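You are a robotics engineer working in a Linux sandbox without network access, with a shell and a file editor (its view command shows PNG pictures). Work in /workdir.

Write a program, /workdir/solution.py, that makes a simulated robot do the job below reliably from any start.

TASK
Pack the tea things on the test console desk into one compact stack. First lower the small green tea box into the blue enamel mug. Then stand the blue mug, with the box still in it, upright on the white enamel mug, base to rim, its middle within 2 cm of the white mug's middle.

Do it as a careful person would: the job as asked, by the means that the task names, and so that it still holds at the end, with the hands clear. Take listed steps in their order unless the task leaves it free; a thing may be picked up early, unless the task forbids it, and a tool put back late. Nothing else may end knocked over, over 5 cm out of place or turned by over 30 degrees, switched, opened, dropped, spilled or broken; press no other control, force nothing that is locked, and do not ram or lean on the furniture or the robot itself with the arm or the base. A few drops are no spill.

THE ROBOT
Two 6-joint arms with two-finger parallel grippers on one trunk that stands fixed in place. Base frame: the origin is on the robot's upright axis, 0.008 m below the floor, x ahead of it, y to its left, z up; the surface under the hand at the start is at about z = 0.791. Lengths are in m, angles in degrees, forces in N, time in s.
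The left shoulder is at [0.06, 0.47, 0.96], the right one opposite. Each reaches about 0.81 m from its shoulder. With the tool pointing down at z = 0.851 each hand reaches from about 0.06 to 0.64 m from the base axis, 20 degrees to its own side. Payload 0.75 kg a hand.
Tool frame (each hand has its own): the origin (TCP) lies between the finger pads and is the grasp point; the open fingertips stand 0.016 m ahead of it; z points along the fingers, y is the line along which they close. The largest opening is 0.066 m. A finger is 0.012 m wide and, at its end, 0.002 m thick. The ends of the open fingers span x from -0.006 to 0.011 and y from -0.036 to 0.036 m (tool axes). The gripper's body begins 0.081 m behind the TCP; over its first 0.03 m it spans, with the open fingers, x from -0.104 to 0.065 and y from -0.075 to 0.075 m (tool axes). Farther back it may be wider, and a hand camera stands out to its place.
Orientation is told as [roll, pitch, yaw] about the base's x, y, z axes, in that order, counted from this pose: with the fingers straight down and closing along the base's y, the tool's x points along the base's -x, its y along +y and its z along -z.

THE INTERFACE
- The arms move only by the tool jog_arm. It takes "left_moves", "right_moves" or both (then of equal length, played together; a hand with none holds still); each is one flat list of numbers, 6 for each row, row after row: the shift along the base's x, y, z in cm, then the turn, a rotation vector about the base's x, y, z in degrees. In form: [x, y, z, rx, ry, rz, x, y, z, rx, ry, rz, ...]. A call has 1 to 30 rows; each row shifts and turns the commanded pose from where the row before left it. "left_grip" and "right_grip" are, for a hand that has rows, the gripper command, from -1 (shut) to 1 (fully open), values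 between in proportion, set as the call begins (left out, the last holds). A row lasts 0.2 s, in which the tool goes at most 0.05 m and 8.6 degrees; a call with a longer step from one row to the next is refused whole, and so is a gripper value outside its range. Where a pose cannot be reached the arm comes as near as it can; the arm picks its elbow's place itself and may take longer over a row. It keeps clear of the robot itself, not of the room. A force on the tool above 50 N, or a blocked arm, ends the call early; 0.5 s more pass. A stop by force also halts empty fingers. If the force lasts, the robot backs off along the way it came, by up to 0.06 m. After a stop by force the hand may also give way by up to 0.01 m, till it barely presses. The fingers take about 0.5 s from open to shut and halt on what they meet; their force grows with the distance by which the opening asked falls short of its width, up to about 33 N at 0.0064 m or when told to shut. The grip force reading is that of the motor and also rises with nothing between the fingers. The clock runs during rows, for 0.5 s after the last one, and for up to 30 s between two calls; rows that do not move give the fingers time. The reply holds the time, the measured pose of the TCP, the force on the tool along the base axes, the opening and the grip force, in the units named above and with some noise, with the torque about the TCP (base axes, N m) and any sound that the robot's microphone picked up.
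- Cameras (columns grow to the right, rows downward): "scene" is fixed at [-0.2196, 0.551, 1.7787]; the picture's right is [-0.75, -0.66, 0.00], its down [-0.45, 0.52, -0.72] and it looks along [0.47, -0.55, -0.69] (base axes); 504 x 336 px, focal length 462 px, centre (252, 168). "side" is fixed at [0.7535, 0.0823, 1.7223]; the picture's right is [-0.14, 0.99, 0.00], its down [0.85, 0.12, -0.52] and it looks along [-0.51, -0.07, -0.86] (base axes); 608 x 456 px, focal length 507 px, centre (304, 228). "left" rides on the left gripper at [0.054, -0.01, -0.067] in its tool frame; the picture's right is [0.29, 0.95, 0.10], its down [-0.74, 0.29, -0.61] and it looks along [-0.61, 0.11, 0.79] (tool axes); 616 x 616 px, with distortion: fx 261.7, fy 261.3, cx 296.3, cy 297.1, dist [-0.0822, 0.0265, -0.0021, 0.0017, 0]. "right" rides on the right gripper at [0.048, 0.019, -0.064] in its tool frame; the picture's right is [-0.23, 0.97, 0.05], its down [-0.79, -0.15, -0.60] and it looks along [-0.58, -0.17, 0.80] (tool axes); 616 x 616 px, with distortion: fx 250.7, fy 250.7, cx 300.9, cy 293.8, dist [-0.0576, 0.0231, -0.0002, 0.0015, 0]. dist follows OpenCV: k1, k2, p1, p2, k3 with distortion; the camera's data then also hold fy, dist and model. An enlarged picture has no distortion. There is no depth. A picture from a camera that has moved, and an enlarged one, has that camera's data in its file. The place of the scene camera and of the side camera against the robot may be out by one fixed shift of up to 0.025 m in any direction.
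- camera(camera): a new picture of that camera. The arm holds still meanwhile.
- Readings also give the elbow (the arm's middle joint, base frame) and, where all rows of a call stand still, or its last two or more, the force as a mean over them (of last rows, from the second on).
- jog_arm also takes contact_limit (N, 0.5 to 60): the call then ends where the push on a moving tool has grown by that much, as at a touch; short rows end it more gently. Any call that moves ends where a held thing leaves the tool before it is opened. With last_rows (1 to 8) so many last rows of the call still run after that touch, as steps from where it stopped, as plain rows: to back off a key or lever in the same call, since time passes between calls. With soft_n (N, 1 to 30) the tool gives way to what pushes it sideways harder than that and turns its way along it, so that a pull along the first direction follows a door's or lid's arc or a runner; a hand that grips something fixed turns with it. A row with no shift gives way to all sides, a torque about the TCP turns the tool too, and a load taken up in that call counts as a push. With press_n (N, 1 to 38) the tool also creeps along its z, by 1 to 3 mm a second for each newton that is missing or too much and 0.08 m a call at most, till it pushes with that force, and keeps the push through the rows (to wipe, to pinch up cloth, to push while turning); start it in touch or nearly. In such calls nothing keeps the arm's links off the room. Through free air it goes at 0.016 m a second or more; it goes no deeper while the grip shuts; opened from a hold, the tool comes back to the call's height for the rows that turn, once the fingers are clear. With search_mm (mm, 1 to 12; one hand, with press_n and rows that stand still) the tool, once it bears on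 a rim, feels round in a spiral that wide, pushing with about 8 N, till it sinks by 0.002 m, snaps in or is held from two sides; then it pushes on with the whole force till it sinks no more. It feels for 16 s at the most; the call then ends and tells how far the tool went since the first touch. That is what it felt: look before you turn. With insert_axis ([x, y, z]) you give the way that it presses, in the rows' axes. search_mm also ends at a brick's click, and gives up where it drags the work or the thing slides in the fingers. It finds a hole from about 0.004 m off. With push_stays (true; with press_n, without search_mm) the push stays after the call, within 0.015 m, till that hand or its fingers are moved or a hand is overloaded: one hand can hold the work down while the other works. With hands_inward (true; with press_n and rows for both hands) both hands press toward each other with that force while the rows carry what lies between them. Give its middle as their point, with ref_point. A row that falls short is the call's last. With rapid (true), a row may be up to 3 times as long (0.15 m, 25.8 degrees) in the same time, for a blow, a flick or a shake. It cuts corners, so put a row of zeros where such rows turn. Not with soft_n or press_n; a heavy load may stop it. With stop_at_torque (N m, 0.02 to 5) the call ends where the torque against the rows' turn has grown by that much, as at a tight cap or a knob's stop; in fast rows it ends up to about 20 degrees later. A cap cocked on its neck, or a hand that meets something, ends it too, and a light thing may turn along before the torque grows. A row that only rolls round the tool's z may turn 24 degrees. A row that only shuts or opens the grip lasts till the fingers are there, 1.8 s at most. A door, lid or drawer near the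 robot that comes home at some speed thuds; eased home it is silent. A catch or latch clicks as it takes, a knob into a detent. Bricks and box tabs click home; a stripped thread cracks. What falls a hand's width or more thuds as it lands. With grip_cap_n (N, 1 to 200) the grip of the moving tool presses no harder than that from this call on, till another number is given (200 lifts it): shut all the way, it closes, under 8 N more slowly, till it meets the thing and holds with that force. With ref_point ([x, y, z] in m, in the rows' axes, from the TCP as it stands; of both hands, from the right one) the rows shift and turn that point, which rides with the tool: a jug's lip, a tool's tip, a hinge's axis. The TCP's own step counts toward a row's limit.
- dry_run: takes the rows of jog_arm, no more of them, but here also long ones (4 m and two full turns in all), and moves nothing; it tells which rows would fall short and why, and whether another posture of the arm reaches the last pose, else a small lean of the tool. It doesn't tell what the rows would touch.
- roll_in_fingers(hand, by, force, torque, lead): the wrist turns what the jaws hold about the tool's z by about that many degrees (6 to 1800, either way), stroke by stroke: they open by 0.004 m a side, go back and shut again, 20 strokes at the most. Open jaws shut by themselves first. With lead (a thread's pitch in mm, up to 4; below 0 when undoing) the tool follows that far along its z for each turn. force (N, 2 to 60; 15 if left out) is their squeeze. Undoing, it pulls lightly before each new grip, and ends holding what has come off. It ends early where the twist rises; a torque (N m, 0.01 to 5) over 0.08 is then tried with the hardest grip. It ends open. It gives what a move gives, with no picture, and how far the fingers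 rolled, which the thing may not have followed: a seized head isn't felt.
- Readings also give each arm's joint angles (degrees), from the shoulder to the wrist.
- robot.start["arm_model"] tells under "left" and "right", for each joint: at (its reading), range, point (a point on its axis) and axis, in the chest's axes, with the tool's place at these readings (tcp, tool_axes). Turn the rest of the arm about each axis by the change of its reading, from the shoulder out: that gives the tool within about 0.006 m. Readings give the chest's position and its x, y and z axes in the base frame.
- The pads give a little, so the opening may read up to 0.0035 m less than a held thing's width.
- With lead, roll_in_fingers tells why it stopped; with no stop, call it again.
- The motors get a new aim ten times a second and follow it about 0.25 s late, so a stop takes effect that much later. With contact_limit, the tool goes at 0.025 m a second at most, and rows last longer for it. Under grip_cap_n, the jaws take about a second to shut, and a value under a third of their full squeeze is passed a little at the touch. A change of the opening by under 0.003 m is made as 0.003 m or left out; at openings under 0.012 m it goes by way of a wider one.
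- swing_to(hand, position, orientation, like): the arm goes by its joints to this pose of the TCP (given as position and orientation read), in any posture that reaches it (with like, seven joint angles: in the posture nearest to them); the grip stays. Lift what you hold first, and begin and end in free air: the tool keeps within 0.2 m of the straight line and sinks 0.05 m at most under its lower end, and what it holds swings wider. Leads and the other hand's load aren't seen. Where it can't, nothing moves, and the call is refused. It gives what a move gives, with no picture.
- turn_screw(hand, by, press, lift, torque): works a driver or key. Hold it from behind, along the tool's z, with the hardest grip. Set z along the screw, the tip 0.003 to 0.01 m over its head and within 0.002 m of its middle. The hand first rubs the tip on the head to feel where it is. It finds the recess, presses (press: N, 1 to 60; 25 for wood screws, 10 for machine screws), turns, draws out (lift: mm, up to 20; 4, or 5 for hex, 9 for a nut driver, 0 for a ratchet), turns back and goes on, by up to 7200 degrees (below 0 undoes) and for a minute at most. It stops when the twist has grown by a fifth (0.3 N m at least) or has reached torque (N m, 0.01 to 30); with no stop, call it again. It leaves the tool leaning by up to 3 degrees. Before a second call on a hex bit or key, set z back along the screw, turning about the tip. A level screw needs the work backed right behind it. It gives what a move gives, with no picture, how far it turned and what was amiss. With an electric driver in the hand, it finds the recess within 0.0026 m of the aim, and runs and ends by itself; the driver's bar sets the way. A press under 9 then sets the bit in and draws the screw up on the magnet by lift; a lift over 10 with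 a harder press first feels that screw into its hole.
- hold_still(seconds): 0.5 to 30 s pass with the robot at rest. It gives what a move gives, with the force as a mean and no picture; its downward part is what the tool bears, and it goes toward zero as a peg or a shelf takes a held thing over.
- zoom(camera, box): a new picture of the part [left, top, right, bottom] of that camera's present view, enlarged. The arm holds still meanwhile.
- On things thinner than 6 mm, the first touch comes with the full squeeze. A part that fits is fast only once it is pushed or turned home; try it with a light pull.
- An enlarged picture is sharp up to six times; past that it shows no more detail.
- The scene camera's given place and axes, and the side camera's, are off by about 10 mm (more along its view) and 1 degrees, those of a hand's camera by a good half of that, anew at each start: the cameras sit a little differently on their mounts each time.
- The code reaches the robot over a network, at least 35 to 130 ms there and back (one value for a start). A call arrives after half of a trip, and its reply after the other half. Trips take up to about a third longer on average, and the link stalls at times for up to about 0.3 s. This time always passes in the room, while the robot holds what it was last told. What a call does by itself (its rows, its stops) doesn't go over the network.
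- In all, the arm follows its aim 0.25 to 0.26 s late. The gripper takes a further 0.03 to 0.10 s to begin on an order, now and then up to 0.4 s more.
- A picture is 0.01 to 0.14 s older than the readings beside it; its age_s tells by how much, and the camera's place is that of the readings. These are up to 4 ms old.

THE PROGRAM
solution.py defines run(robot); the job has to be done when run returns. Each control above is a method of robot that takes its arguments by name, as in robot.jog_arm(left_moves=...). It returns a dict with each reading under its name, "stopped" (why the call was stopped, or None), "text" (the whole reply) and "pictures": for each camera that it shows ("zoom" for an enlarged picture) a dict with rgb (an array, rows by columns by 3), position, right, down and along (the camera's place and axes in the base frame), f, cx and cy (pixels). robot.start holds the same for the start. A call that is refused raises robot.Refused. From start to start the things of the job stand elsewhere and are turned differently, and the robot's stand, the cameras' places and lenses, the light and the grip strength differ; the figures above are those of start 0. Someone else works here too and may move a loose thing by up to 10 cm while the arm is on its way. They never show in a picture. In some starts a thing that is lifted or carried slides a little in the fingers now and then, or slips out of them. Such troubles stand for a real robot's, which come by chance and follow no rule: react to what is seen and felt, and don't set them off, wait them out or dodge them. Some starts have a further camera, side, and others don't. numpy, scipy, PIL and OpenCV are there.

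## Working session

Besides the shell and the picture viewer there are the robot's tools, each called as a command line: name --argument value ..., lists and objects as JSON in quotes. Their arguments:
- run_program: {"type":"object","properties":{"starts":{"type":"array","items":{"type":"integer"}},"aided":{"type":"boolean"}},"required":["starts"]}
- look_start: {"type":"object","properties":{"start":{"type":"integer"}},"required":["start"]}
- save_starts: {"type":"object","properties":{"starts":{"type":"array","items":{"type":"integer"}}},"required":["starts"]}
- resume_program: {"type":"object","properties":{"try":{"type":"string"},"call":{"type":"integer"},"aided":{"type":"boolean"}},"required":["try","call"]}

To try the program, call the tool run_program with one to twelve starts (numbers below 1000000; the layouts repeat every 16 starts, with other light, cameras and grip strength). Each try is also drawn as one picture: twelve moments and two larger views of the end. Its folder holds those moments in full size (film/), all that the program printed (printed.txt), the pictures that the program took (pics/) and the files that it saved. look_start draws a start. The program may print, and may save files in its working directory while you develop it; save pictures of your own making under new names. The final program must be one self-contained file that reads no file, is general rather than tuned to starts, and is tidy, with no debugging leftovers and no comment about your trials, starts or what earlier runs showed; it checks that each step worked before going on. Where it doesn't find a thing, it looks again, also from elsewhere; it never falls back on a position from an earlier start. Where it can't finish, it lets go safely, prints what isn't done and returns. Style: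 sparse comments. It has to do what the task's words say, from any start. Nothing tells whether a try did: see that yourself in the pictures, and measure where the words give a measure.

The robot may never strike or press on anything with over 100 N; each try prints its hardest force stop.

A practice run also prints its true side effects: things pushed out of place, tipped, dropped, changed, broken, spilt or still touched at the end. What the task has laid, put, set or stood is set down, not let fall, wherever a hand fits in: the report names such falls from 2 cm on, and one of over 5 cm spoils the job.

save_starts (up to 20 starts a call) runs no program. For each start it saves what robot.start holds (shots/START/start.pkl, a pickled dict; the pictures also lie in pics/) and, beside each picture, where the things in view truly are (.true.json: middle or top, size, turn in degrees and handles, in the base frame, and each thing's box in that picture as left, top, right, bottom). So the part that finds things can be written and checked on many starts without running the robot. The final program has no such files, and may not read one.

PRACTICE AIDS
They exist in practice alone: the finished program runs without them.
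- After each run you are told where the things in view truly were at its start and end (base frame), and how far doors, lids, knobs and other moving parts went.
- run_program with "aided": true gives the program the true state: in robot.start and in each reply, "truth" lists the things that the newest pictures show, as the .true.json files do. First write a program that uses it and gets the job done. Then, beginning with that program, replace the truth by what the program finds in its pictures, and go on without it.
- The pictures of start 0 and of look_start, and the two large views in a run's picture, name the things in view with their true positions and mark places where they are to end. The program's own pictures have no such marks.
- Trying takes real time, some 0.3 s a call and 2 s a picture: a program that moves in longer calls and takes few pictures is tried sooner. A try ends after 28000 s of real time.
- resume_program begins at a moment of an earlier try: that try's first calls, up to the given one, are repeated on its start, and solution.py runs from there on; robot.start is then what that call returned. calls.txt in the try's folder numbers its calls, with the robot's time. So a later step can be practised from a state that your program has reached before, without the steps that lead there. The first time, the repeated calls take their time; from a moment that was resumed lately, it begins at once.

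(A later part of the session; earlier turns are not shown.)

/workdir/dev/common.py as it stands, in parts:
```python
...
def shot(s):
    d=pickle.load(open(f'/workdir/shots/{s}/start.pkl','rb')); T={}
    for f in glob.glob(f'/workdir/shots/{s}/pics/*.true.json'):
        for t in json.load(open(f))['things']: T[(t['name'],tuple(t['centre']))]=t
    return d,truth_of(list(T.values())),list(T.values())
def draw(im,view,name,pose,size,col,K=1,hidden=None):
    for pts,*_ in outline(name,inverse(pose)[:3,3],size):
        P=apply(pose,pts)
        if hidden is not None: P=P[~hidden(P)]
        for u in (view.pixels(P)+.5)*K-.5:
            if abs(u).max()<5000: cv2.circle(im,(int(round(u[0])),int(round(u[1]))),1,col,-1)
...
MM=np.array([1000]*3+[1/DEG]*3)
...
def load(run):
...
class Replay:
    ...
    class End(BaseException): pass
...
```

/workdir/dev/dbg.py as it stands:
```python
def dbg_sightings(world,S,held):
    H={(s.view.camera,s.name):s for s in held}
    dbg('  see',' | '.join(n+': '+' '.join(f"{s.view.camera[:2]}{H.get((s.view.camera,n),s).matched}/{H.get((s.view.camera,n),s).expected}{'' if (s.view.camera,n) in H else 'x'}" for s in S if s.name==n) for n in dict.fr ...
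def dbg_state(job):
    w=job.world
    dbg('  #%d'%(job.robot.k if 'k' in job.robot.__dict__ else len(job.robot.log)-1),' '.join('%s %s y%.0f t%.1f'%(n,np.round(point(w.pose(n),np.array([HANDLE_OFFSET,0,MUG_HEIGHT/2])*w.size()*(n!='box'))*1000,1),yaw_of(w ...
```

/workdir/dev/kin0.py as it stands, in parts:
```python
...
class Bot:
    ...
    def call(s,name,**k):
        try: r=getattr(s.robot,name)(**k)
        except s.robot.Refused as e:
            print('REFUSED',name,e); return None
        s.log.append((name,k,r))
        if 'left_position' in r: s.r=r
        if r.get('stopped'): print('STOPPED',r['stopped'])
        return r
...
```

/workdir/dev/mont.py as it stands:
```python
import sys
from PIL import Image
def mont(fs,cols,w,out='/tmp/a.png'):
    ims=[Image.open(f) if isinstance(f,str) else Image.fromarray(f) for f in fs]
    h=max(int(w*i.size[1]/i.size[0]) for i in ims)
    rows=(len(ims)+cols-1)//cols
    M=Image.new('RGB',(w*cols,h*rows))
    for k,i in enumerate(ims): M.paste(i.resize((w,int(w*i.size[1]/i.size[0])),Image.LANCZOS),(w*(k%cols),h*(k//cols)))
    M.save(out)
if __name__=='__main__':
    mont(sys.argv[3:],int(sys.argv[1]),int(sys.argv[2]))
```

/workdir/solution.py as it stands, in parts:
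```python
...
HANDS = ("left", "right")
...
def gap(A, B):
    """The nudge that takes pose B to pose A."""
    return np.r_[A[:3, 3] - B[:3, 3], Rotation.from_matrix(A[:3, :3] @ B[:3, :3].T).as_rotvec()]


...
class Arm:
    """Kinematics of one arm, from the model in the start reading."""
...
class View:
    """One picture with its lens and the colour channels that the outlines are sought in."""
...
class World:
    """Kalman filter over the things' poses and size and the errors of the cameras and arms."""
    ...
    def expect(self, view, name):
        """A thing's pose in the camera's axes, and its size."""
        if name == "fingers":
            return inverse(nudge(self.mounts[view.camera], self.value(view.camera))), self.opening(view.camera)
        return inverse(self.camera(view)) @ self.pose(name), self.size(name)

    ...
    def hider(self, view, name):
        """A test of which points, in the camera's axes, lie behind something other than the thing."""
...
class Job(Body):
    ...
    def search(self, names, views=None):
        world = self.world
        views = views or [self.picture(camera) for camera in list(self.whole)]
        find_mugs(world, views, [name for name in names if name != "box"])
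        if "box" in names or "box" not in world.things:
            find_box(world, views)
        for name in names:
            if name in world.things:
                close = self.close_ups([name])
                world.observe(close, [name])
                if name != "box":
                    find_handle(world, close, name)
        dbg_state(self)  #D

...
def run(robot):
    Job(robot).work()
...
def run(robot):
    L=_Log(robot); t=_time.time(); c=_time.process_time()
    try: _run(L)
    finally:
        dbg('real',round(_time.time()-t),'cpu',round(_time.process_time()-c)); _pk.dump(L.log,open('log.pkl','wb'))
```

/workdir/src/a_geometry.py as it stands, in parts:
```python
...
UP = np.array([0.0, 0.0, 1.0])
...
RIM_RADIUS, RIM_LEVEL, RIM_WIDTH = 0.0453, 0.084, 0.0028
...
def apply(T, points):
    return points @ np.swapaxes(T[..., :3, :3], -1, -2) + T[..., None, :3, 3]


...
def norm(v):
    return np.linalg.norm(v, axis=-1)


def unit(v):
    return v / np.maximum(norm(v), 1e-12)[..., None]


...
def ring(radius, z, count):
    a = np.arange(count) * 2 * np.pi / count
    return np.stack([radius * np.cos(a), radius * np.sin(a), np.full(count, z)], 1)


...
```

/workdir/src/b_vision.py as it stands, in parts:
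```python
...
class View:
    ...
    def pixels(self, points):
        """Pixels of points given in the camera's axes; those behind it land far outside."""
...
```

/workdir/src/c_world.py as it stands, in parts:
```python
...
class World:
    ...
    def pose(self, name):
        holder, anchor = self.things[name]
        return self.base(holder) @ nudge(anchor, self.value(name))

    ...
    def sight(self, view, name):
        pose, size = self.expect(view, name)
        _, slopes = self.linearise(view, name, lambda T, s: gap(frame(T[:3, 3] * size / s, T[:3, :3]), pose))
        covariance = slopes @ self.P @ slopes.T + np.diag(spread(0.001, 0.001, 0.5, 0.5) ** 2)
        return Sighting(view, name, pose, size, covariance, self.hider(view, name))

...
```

```bash
cd /workdir && cat runs/006_start2/dbg.txt; echo; cat runs/006_start6/dbg.txt
```

```text
  see fingers: ri107/115 le109/117
  see blue: sc79/88 ri101/133 le98/127 si111/115
handle blue 0.81 -0.0
  see white: sc69/69 ri90/90 le87/90 si87/90
handle white 0.91 0.0
  see box: sc100/104 ri93/97 le101/104 si59/62
  #22 blue [270.3  41.6 737.5] y-51 t0.0 box [463.2 100.7 739.7] y-10 t0.2 white [ 272.7 -206.6  737.4] y18 t0.0 s0.904
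flask [(array([420. , 264. , 699.4]), 1.99), (array([ 316. , -468. ,  699.4]), 0.59), (array([ 308. , -544. ,  699.4]), 0.24)]
panel 4.2 0.555 -3160
plan 3.307901912460573 left
route left [158.2 168.5 171.1 164.5 149.5 127.2  98.8  69.7  58.2  54.3  46.   43.4  21.1]
  see box: sc81/81 ri88/93 le99/102 si0/0x
  #28 blue [270.4  40.5 739. ] y-51 t0.0 box [462.7  99.4 741.3] y-11 t0.2 white [ 272.7 -206.9  738.9] y18 t0.1 s0.901
pick err [-15.   -1.7  35.    0.7   0.5  -0.6]
  see box: sc77/77 ri86/90 le99/102 si0/0x
  #37 blue [270.4  40.6 739.3] y-51 t0.0 box [462.7  99.5 741.6] y-11 t0.2 white [ 272.7 -206.8  739.2] y18 t0.1 s0.901
pick err [-5.   1.6 29.7  0.   0.5  0. ]
  see box: sc52/52 ri75/75 le102/102 si0/0x
  #44 blue [270.4  40.6 739.4] y-51 t0.1 box [462.7  99.5 741.8] y-11 t0.2 white [ 272.6 -206.8  739.4] y18 t0.1 s0.901
pick err [-0.3 -0.4 -0.   0.1  0.   0.1]
width 0.0322 0.0336568969077787 7.7
  see box: sc61/61 ri75/75 le84/84 si0/0x
  #50 blue [270.4  40.7 739.4] y-51 t0.1 box [456.2 100.8 780.7] y-11 t0.3 white [ 272.6 -206.6  739.3] y18 t0.1 s0.901
held [-1.4  0.4  0.2  0.6 -0.2  0.3]
route left [  8.5  35.8  63.8  74.   84.3  86.1  98.  103.5  89.4  67.8  52.2  40.6  33.4]
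  see box: sc72/76 ri75/78 le82/85 si47/48 | blue: sc54/63 ri86/112 le66/68 si36/55x
  #56 blue [269.6  40.8 739.1] y-51 t0.1 box [261.6  52.  853. ] y174 t0.6 white [ 272.1 -206.6  739.1] y18 t0.1 s0.900
place err [  1.1  -0.  105.8  -0.6   0.3   0.1]
  see box: sc74/81 ri78/80 le82/85 si49/49 | blue: sc50/60 ri81/108 le66/69 si35/54x
  #61 blue [269.5  40.9 739. ] y-51 t0.1 box [260.1  52.5 836.2] y174 t0.1 white [ 272.  -206.7  739. ] y18 t0.1 s0.900
place err [-0.3  0.5 89.  -0.1  0.1  0. ]
  see box: sc29/29 ri26/31 le50/55 si0/21x | blue: sc49/59 ri77/102 le51/68 si25/41x
  #66 blue [269.5  40.9 738.9] y-51 t0.1 box [260.2  52.2 760.2] y174 t0.5 white [ 272.  -206.8  738.9] y18 t0.1 s0.900
place err [-0.2  0.2 13.1 -0.2 -0.5  0.3]
  see box: sc18/18 ri16/20x le38/41 si0/13x | blue: sc39/49 ri78/103 le47/66 si24/39x
  #71 blue [269.4  40.8 738.9] y-51 t0.1 box [261.4  49.6 748. ] y174 t0.7 white [ 272.1 -206.9  738.9] y18 t0.1 s0.900
final err [ 1.  -2.4  0.9 -0.5 -0.5  0.2]
route left [ 23.   40.3  57.7  51.7  80.4 112.6 122.8 128.7 140.3 156.4 164.9 165.1 159.8]
  see blue: sc74/87x ri97/122x le106/126 si110/116x | box: sc45/49 ri35/43 le41/55 si60/76
  #80 blue [269.7  40.2 739.1] y-51 t0.1 box [261.9  47.5 747.4] y171 t1.0 white [ 272.3 -207.4  739.1] y18 t0.1 s0.899
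plan 2.8274161548803907 right
route right [216.8 232.5 237.8 233.2 219.6 198.2 170.2 136.9 100.2  62.2  45.3  39.1  14.2]
  see blue: sc25/35x ri77/92 le99/117 si87/95x
  #87 blue [268.   41.7 739.6] y-51 t0.1 box [260.3  48.9 747.8] y171 t1.0 white [ 269.  -204.1  739.6] y18 t0.1 s0.894
pick err [-8.3  5.3 40.5 -1.1 -1.5 -0.5]
  see blue: sc18/23x ri80/98 le91/107 si87/90x
  #96 blue [267.9  41.8 739.5] y-51 t0.1 box [260.2  49.  747.7] y171 t1.0 white [ 268.9 -204.   739.5] y18 t0.1 s0.894
pick err [ 2.4  0.  29.3 -0.1 -0.5 -0. ]
  see blue: sc14/14x ri57/73 le87/103 si78/81x
  #102 blue [267.8  41.7 739.5] y-51 t0.1 box [260.1  48.9 747.7] y171 t1.0 white [ 268.8 -204.1  739.5] y18 t0.1 s0.894
pick err [-0.  -0.2  0.7 -0.5 -0.1 -0. ]
width 0.0036 0.002699999999999994 20.1
  see blue: sc25/29 ri42/53 le93/107 si75/90 | box: sc0/0x ri0/9x le43/47x si54/66x
  #113 blue [272.4  35.  772.2] y-46 t1.7 box [264.3  41.8 780.3] y176 t2.7 white [ 268.8 -204.3  739.8] y18 t0.1 s0.893
held [ 1.2  3.4  0.  -2.  -0.2 -3.8]
route right [  1.1  41.5  82.  109.8 124.1 131.2 128.1 129.2 109.   85.7  63.5  41.5  16.6]
  see blue: sc86/99 ri41/51 le72/82 si85/93 | white: sc23/24 ri23/37x le83/88 si54/54
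  #119 blue [ 263.3 -200.   852.8] y43 t0.6 box [ 256.5 -208.2  860.9] y-95 t0.7 white [ 268.9 -203.9  739.9] y18 t0.1 s0.894
place err [-2.7 -1.  37.6  0.6  0.2  0.9]
  see blue: sc85/98 ri42/52 le85/92 si83/94 | white: sc19/19 ri14/26x le54/58 si47/47
  #125 blue [ 265.3 -197.2  835.5] y44 t0.6 box [ 258.7 -205.5  843.5] y-94 t0.9 white [ 268.7 -204.   740. ] y18 t0.1 s0.894
place err [ 0.   1.6 20.2  0.6 -0.   2.2]
  see blue: sc81/94 ri43/53 le90/97 si78/94 | white: sc15/16x ri0/24x le47/51 si43/43
  #134 blue [ 266.1 -198.6  828.1] y42 t0.2 box [ 259.1 -206.6  836.1] y-96 t1.1 white [ 268.3 -203.9  740. ] y18 t0.2 s0.894
place err [ 0.9  0.2 12.8  0.1 -0.2 -0.3]
  see blue: sc81/85 ri37/51 le76/95 si77/95 | white: sc0/0x ri0/1x le34/35 si25/25
  #139 blue [ 264.9 -200.4  813.6] y40 t0.4 box [ 257.6 -208.1  821.8] y-98 t1.1 white [ 268.2 -203.9  740. ] y18 t0.2 s0.894
final err [-0.8 -1.5 -1.5 -0.3  0.  -2.3]
route right [ 17.2  37.1  62.8  91.1 119.9 145.8 168.1 185.9 198.5 205.3 205.8 199.3 185.4]
  see blue: sc87/101 ri84/108 le77/86 si94/110 | box: sc56/61x ri60/67x le31/35x si45/48x
  #148 blue [ 264.6 -199.5  811.2] y43 t1.9 box [ 257.9 -207.4  819.6] y-95 t2.2 white [ 268.1 -203.7  740. ] y18 t0.2 s0.894
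real 259 cpu 10

  see fingers: ri113/117 le124/128
  see blue: sc68/68 ri91/105 le77/98 si94/122
handle blue 0.84 0.0
  see white: sc69/90 ri77/90 le78/90 si88/90
handle white 1.08 -0.24
  see box: sc101/104 ri44/44 le103/106 si96/104
  #22 blue [259.6  88.2 757.5] y-30 t0.1 box [380.5 123.9 759.6] y-20 t0.4 white [ 291.1 -260.8  757.4] y78 t0.0 s0.926
flask [(array([ 280. , -532. ,  718.4]), 1.07), (array([456. , 240. , 718.4]), 1.0), (array([528. , 384. , 718.4]), 0.09)]
panel -1.0 0.526 -2303
plan 0.5426283499886657 left
route left [215.4 228.5 232.8 228.5 215.6 194.9 168.6 137.9 116.3 104.5  72.4  44.1  22.3]
  see box: sc68/68 ri44/44 le102/105 si0/0x
  #28 blue [260.3  86.5 760.6] y-30 t0.1 box [380.4 122.1 762.9] y-20 t0.3 white [ 291.6 -260.   760.5] y78 t0.0 s0.920
pick err [-4.2 -4.5 36.7  0.7 -0.2 -0.7]
  see box: sc59/59 ri44/44 le102/105 si0/0x
  #37 blue [260.5  86.8 760.9] y-30 t0.1 box [380.6 122.3 763.3] y-20 t0.3 white [ 291.6 -259.8  760.8] y78 t0.0 s0.920
pick err [ 1.3  0.6 30.4 -0.   0.1 -0.2]
  see box: sc39/39 ri44/44 le100/104 si0/0x
  #46 blue [260.5  86.7 760.9] y-30 t0.1 box [380.7 122.3 763.3] y-20 t0.3 white [ 291.7 -259.8  760.8] y78 t0.0 s0.920
pick err [-0.4 -0.7 -0.   0.1 -0.1 -0. ]
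width 0.033 0.03441967916872064 8.0
  see box: sc43/43 ri19/19 le78/82 si0/0x
  #52 blue [260.7  86.7 761.1] y-30 t0.1 box [378.8 124.2 798.5] y-20 t1.0 white [ 291.8 -259.9  760.9] y78 t0.0 s0.920
held [ 0.8  0.1  0.1 -0.3  0.3 -0.1]
route left [  4.3  44.6  51.7  75.3 106.2 108.6 109.3 113.5 107.3  91.3  66.4  34.3  21.2]
  see box: sc22/22 ri55/55 le78/81 si39/39 | blue: sc36/36 ri81/98 le53/53 si69/90
  #58 blue [260.9  87.4 760.6] y-30 t0.1 box [251.4  91.2 872.2] y180 t0.4 white [ 291.5 -259.4  760.5] y78 t0.0 s0.919
place err [  3.3  -3.5 103.3   0.4  -0.1  -0.1]
  see box: sc23/23 ri65/65 le71/74 si39/39 | blue: sc34/34 ri74/88 le55/56 si70/87
  #63 blue [260.6  87.4 760.6] y-30 t0.1 box [248.1  94.5 857.7] y-180 t0.2 white [ 291.3 -259.4  760.4] y78 t0.0 s0.919
place err [ 0.3 -0.3 88.9 -0.2 -0.   0.1]
  see box: sc0/8x ri31/32 le55/67 si0/0x | blue: sc18/18 ri76/87 le53/59 si42/57
  #70 blue [260.6  87.3 760.5] y-30 t0.1 box [247.2  94.9 781.6] y180 t0.4 white [ 291.  -259.4  760.3] y78 t0.0 s0.918
place err [-0.6  0.2 12.8  0.3  0.3 -0.4]
  see box: sc0/6x ri24/25 le44/52 si0/0x | blue: sc16/16x ri79/91 le50/57 si33/43
  #75 blue [260.7  87.5 760.7] y-30 t0.1 box [248.   94.8 769.8] y179 t0.2 white [ 291.1 -259.4  760.6] y78 t0.0 s0.918
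final err [-0.  -0.   0.8  0.1  0.1 -0.6]
route left [ 26.2  44.3  56.9  75.8 106.1 135.6 163.  187.1 206.6 220.3 227.  225.4 214.6]
  see blue: sc74/74 ri89/101 le89/99 si102/123 | box: sc61/65 ri39/42 le48/53 si60/62
  #84 blue [260.8  87.6 760.7] y-30 t0.2 box [248.   93.9 769.3] y-180 t0.6 white [ 291.2 -259.3  760.6] y78 t0.0 s0.918
plan 0.6913358767926081 right
route right [163.4 174.6 189.9 192.7 199.6 202.9 178.4 148.7 115.5  80.5  46.3  38.3  14.7]
  see blue: sc36/36 ri51/78 le86/96 si55/75
  #91 blue [260.8  86.7 759.4] y-30 t0.1 box [248.   93.1 768.1] y-180 t0.6 white [ 291.6 -262.1  759.3] y78 t0.0 s0.923
pick err [ 7.1 -4.8 49.  -0.9 -0.2 -0. ]
  see blue: sc32/33 ri43/78x le75/89 si52/66
  #100 blue [260.8  86.7 759.4] y-30 t0.1 box [248.   93.1 768.1] y-180 t0.6 white [ 291.6 -262.1  759.3] y78 t0.0 s0.923
pick err [ 2.  -1.2 28.9 -0.2 -0.2  0.1]
  see blue: sc26/27x ri47/72x le64/73x si38/50x
  #109 blue [260.8  86.7 759.4] y-30 t0.1 box [248.   93.1 768.1] y-180 t0.6 white [ 291.6 -262.1  759.3] y78 t0.0 s0.923
real 161 cpu 6
```

View /workdir/runs/006_start2/film.png

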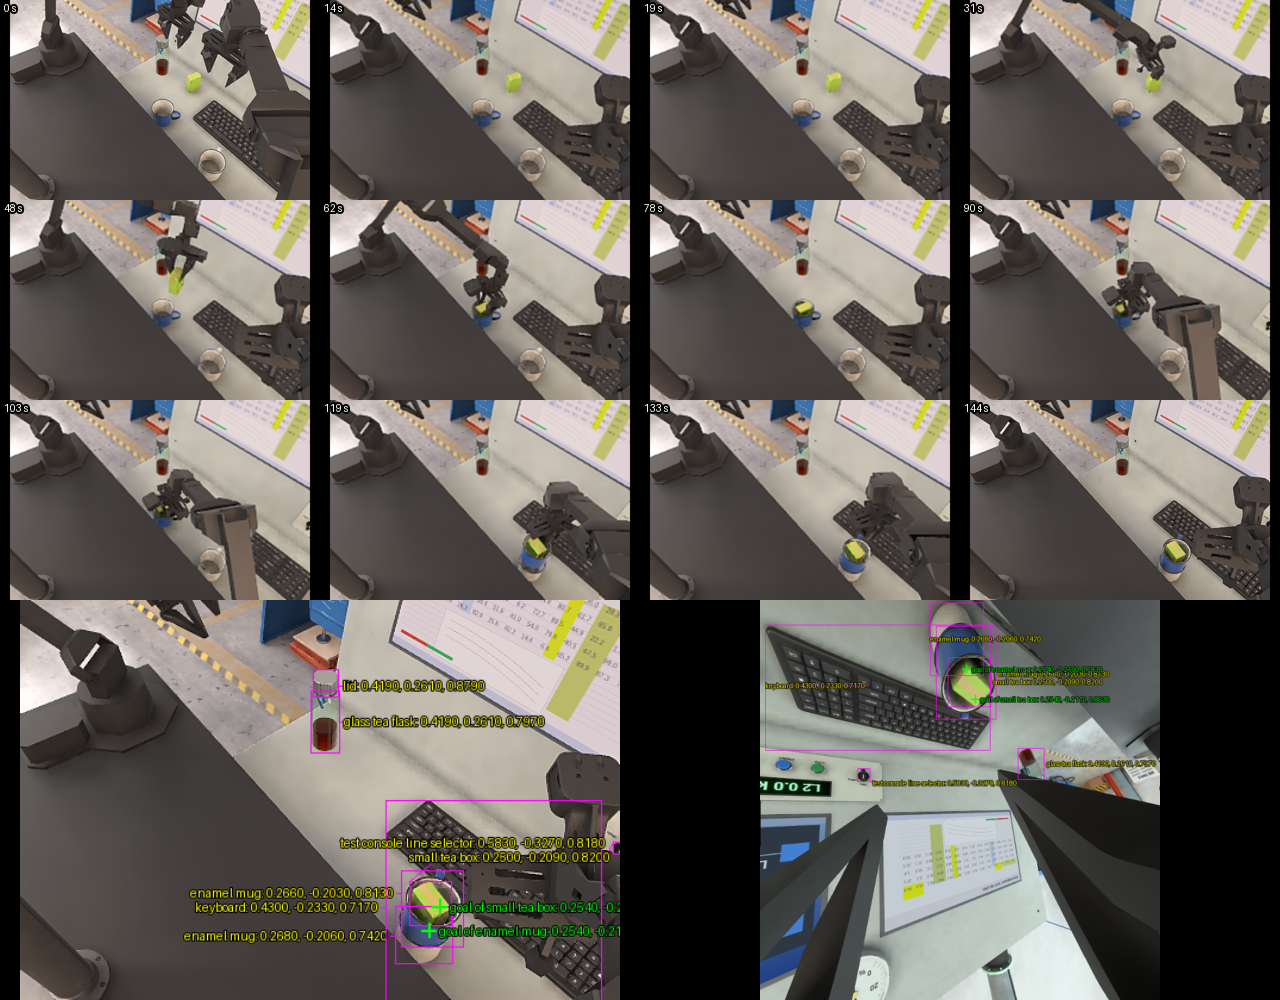

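```bash
cd /workdir && cat > dev/replay.py <<'EOF'
# usage: replay.py run call[,call...] [own]   draws the sightings made at these calls
import sys
exec(open('/workdir/dev/common.py').read())
run_=sys.argv[1]; calls=[int(c) for c in sys.argv[2].split(',')]
if 'own' in sys.argv:
    exec(open(glob.glob(f'/workdir/runs/{run_}')[0]+'/solution.py').read().split('# ======== development only')[0])
R=Replay(run_); ims=[]
if 'v' not in sys.argv:
    def dbg(*a): pass
_ds=dbg_sightings
def dbg_sightings(world,S,held):
    _ds(world,S,held)
    if R.k in calls:
        for view in dict.fromkeys(s.view for s in S):
            im=view.rgb.copy()
            for s in [s for s in S if s.view is view]:
                h=[x for x in held if x.view is view and x.name==s.name]
                hid=world.hider(view,s.name)
                draw(im,view,s.name,*world.expect(view,s.name),(0,255,255),hidden=hid)
                s=h[0] if h else s
                draw(im,view,s.name,s.pose,s.size,(0,255,0) if h else (255,0,0),hidden=hid)
            ims.append(im)
        if R.k==max(calls): raise R.End('done')
_vi=View.__init__
def vi(s,c,p): _vi(s,c,p); s.rgb=np.array(p['rgb'],np.uint8)
View.__init__=vi
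try: run(R)
except R.End as e: print('end',e)
if ims: mont(ims,4 if len(ims)>4 else 2,500 if len(ims)>4 else 650)
EOF
python3 dev/replay.py 006_start6 91,109
```

```text
end done
```

View /tmp/a.png

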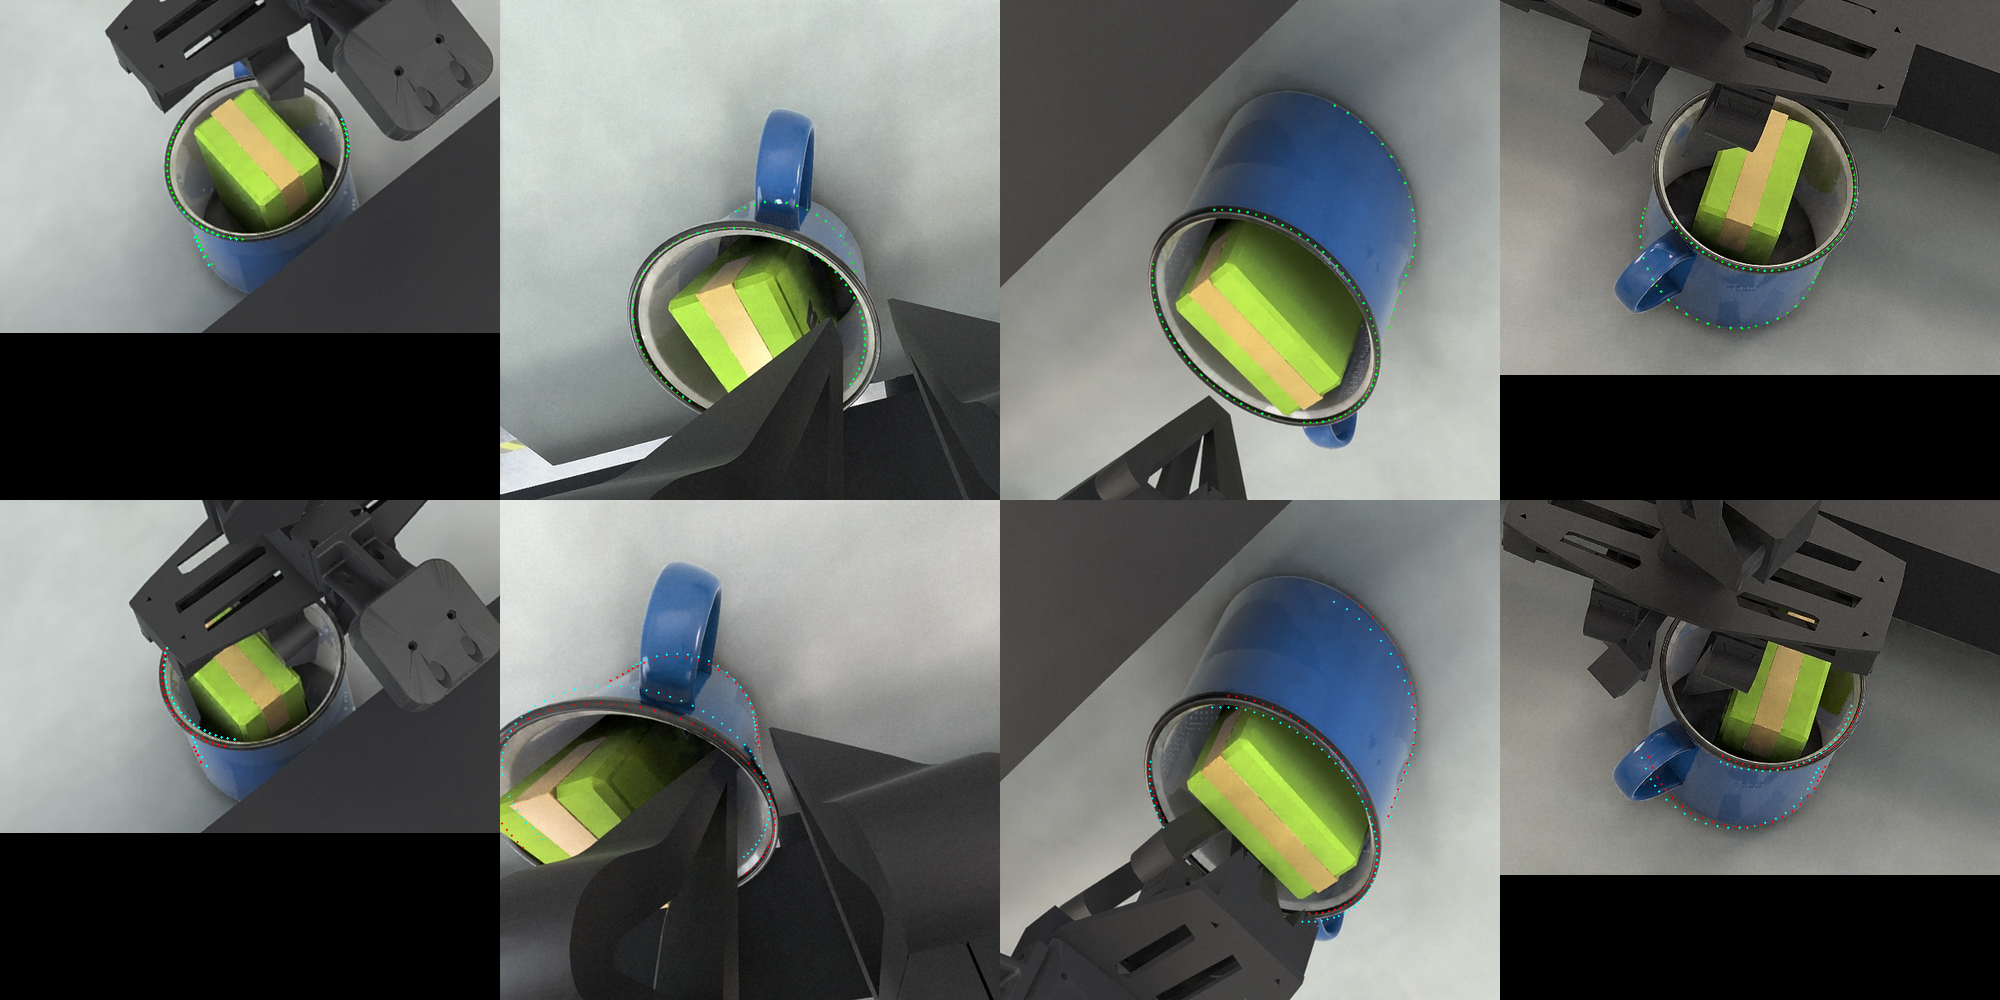

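```bash
cd /workdir && cat > dev/harvest.py <<'EOF'
# harvest.py run...: replays runs with their own code and stores each first-pass sighting problem
import sys,copy
exec(open('/workdir/dev/common.py').read())
os.makedirs('/workdir/dev/cases',exist_ok=True)
for path in sorted(sum((glob.glob('/workdir/runs/'+a) for a in sys.argv[1:]),[])):
    name=os.path.basename(path)
    if os.path.exists(f'/workdir/dev/cases/{name}.pkl'): continue
    G={'dbg':lambda *a:None,'dbg_state':lambda j:None,'dbg_sightings':lambda *a:None,'MM':MM}
    exec(open(path+'/solution.py').read().split('def dbg_sightings')[0],G)
    R=Replay(name); cases=[]
    vi=G['View'].__init__
    def vi2(s,c,p,vi=vi): vi(s,c,p); s.pic={k:v for k,v in p.items() if k!='rgb'}
    G['View'].__init__=vi2
    ob=G['World'].observe
    def state(w): return copy.deepcopy({k:v for k,v in w.__dict__.items() if k!='arms'})
    def ob2(w,views,names,ob=ob):
        before=state(w); r=ob(w,views,names)
        cases.append(dict(k=R.k,before=before,after=state(w),names=list(names),views=[(v.camera,v.pic) for v in views])); return r
    G['World'].observe=ob2
    try: G['run'](R)
    except (R.End,Exception) as e: print(name,'end',repr(e))
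    print(name,len(cases),R.k,len(R.log)-1)
    pickle.dump(cases,open(f'/workdir/dev/cases/{name}.pkl','wb'))
EOF
cat >> dev/common.py <<'EOF'
_arms=None
def world_of(st):
    global _arms
    import copy
    if _arms is None: d=shot(0)[0]; _arms={h:Arm(h,d) for h in HANDS}
    w=World.__new__(World); w.__dict__.update(copy.deepcopy(st)); w.arms=_arms; return w
def view_of(c,p):
    rgb=np.array(Image.open(p['file']).convert('RGB')); v=View(c,{**p,'rgb':rgb}); v.rgb=rgb; return v
def cases(pat='*'):
    for f in sorted(glob.glob(f'/workdir/dev/cases/{pat}.pkl')):
        for c in pickle.load(open(f,'rb')):
            c['run']=os.path.basename(f)[:-4]; yield c
EOF
python3 dev/harvest.py '006*'
cat > /tmp/t.py <<'EOF'
exec(open('/workdir/dev/common.py').read())
ims=[]
for c in cases():
    if (c['run'],c['k']) in (('006_start6',91),('006_start6',109),('006_start2',102),('006_start2',119)):
        w=world_of(c['before'])
        v=view_of(*[x for x in c['views'] if x[0]=='right'][0]); ims.append(v.rgb)
        print(gap(w.expect(v,'blue')[0],world_of(c['after']).expect(v,'blue')[0])*MM)
mont(ims,2,800)
EOF
python3 /tmp/t.py
```

```text
006_start2 22 148 148
006_start6 end Setback('the blue is no longer where it was')
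006_start6 16 109 109
[ 0.24 -0.4  -0.17  0.27  0.11  0.18]
[ 0.92  1.17  0.1  -0.81 -0.95  0.71]
[  3.83  -3.26 -11.09   0.84   0.36   0.28]
[0. 0. 0. 0. 0. 0.]
```

View /tmp/a.png

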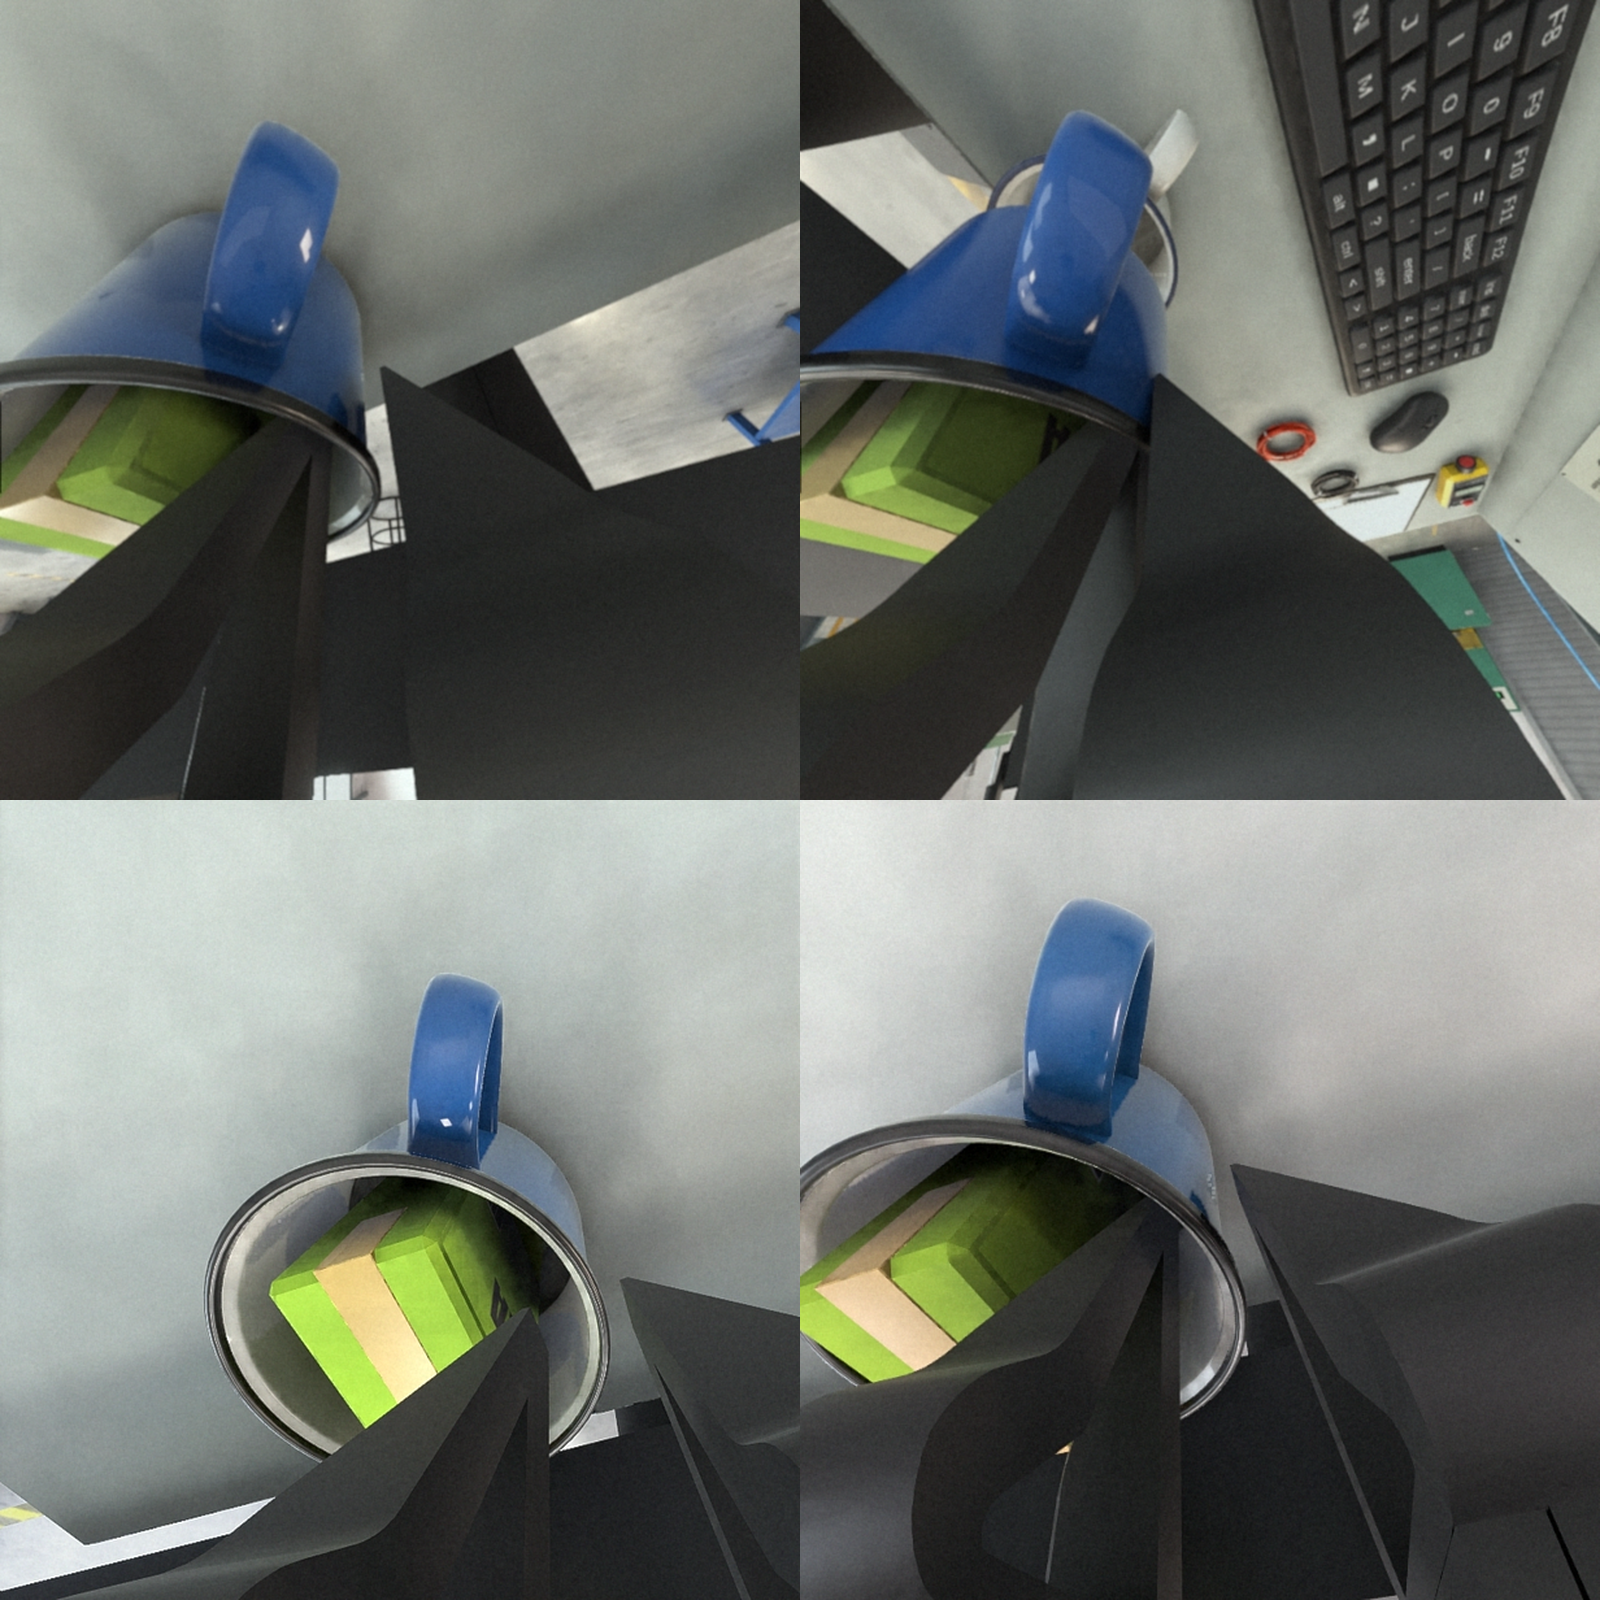

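```bash
cd /workdir && cat > /tmp/t.py <<'EOF'
exec(open('/workdir/dev/common.py').read())
strips=[]
for c in cases():
    if c['k'] not in (14,18,80,84,87,96,119): continue
    w=world_of(c['after'])
    for cam,p in c['views']:
        v=view_of(cam,p)
        for n in c['names']:
            if n not in('blue','white'): continue
            s=w.sight(v,n)
            if not s.good or s.matched<60: continue
            rim=ring(RIM_RADIUS*s.size,RIM_LEVEL*s.size,600); P=apply(s.pose,rim); T=unit(np.cross(UP,rim))@s.pose[:3,:3].T
            N=unit(np.cross(unit(P),T)); N*=np.sign(((N@s.pose[:3,:3])*rim*(1,1,0)).sum(1).mean())
            px=v.pixels(P[:,None]+np.linspace(-6,6,61)[:,None]*1e-3*s.size*N[:,None]).astype(np.float32)
            im=cv2.remap(v.rgb,px,None,cv2.INTER_LINEAR).transpose(1,0,2).copy()
            im[[16,30,44],::6]=(255,0,0); cv2.putText(im,f"{c['k']} {cam} {1000*norm(P.mean(0))/v.focal[0]:.2f}",(0,10),0,.4,(255,255,0)); strips.append(im)
print(len(strips)); mont(strips[:45],3,620)
EOF
python3 /tmp/t.py
```

```text
34
```

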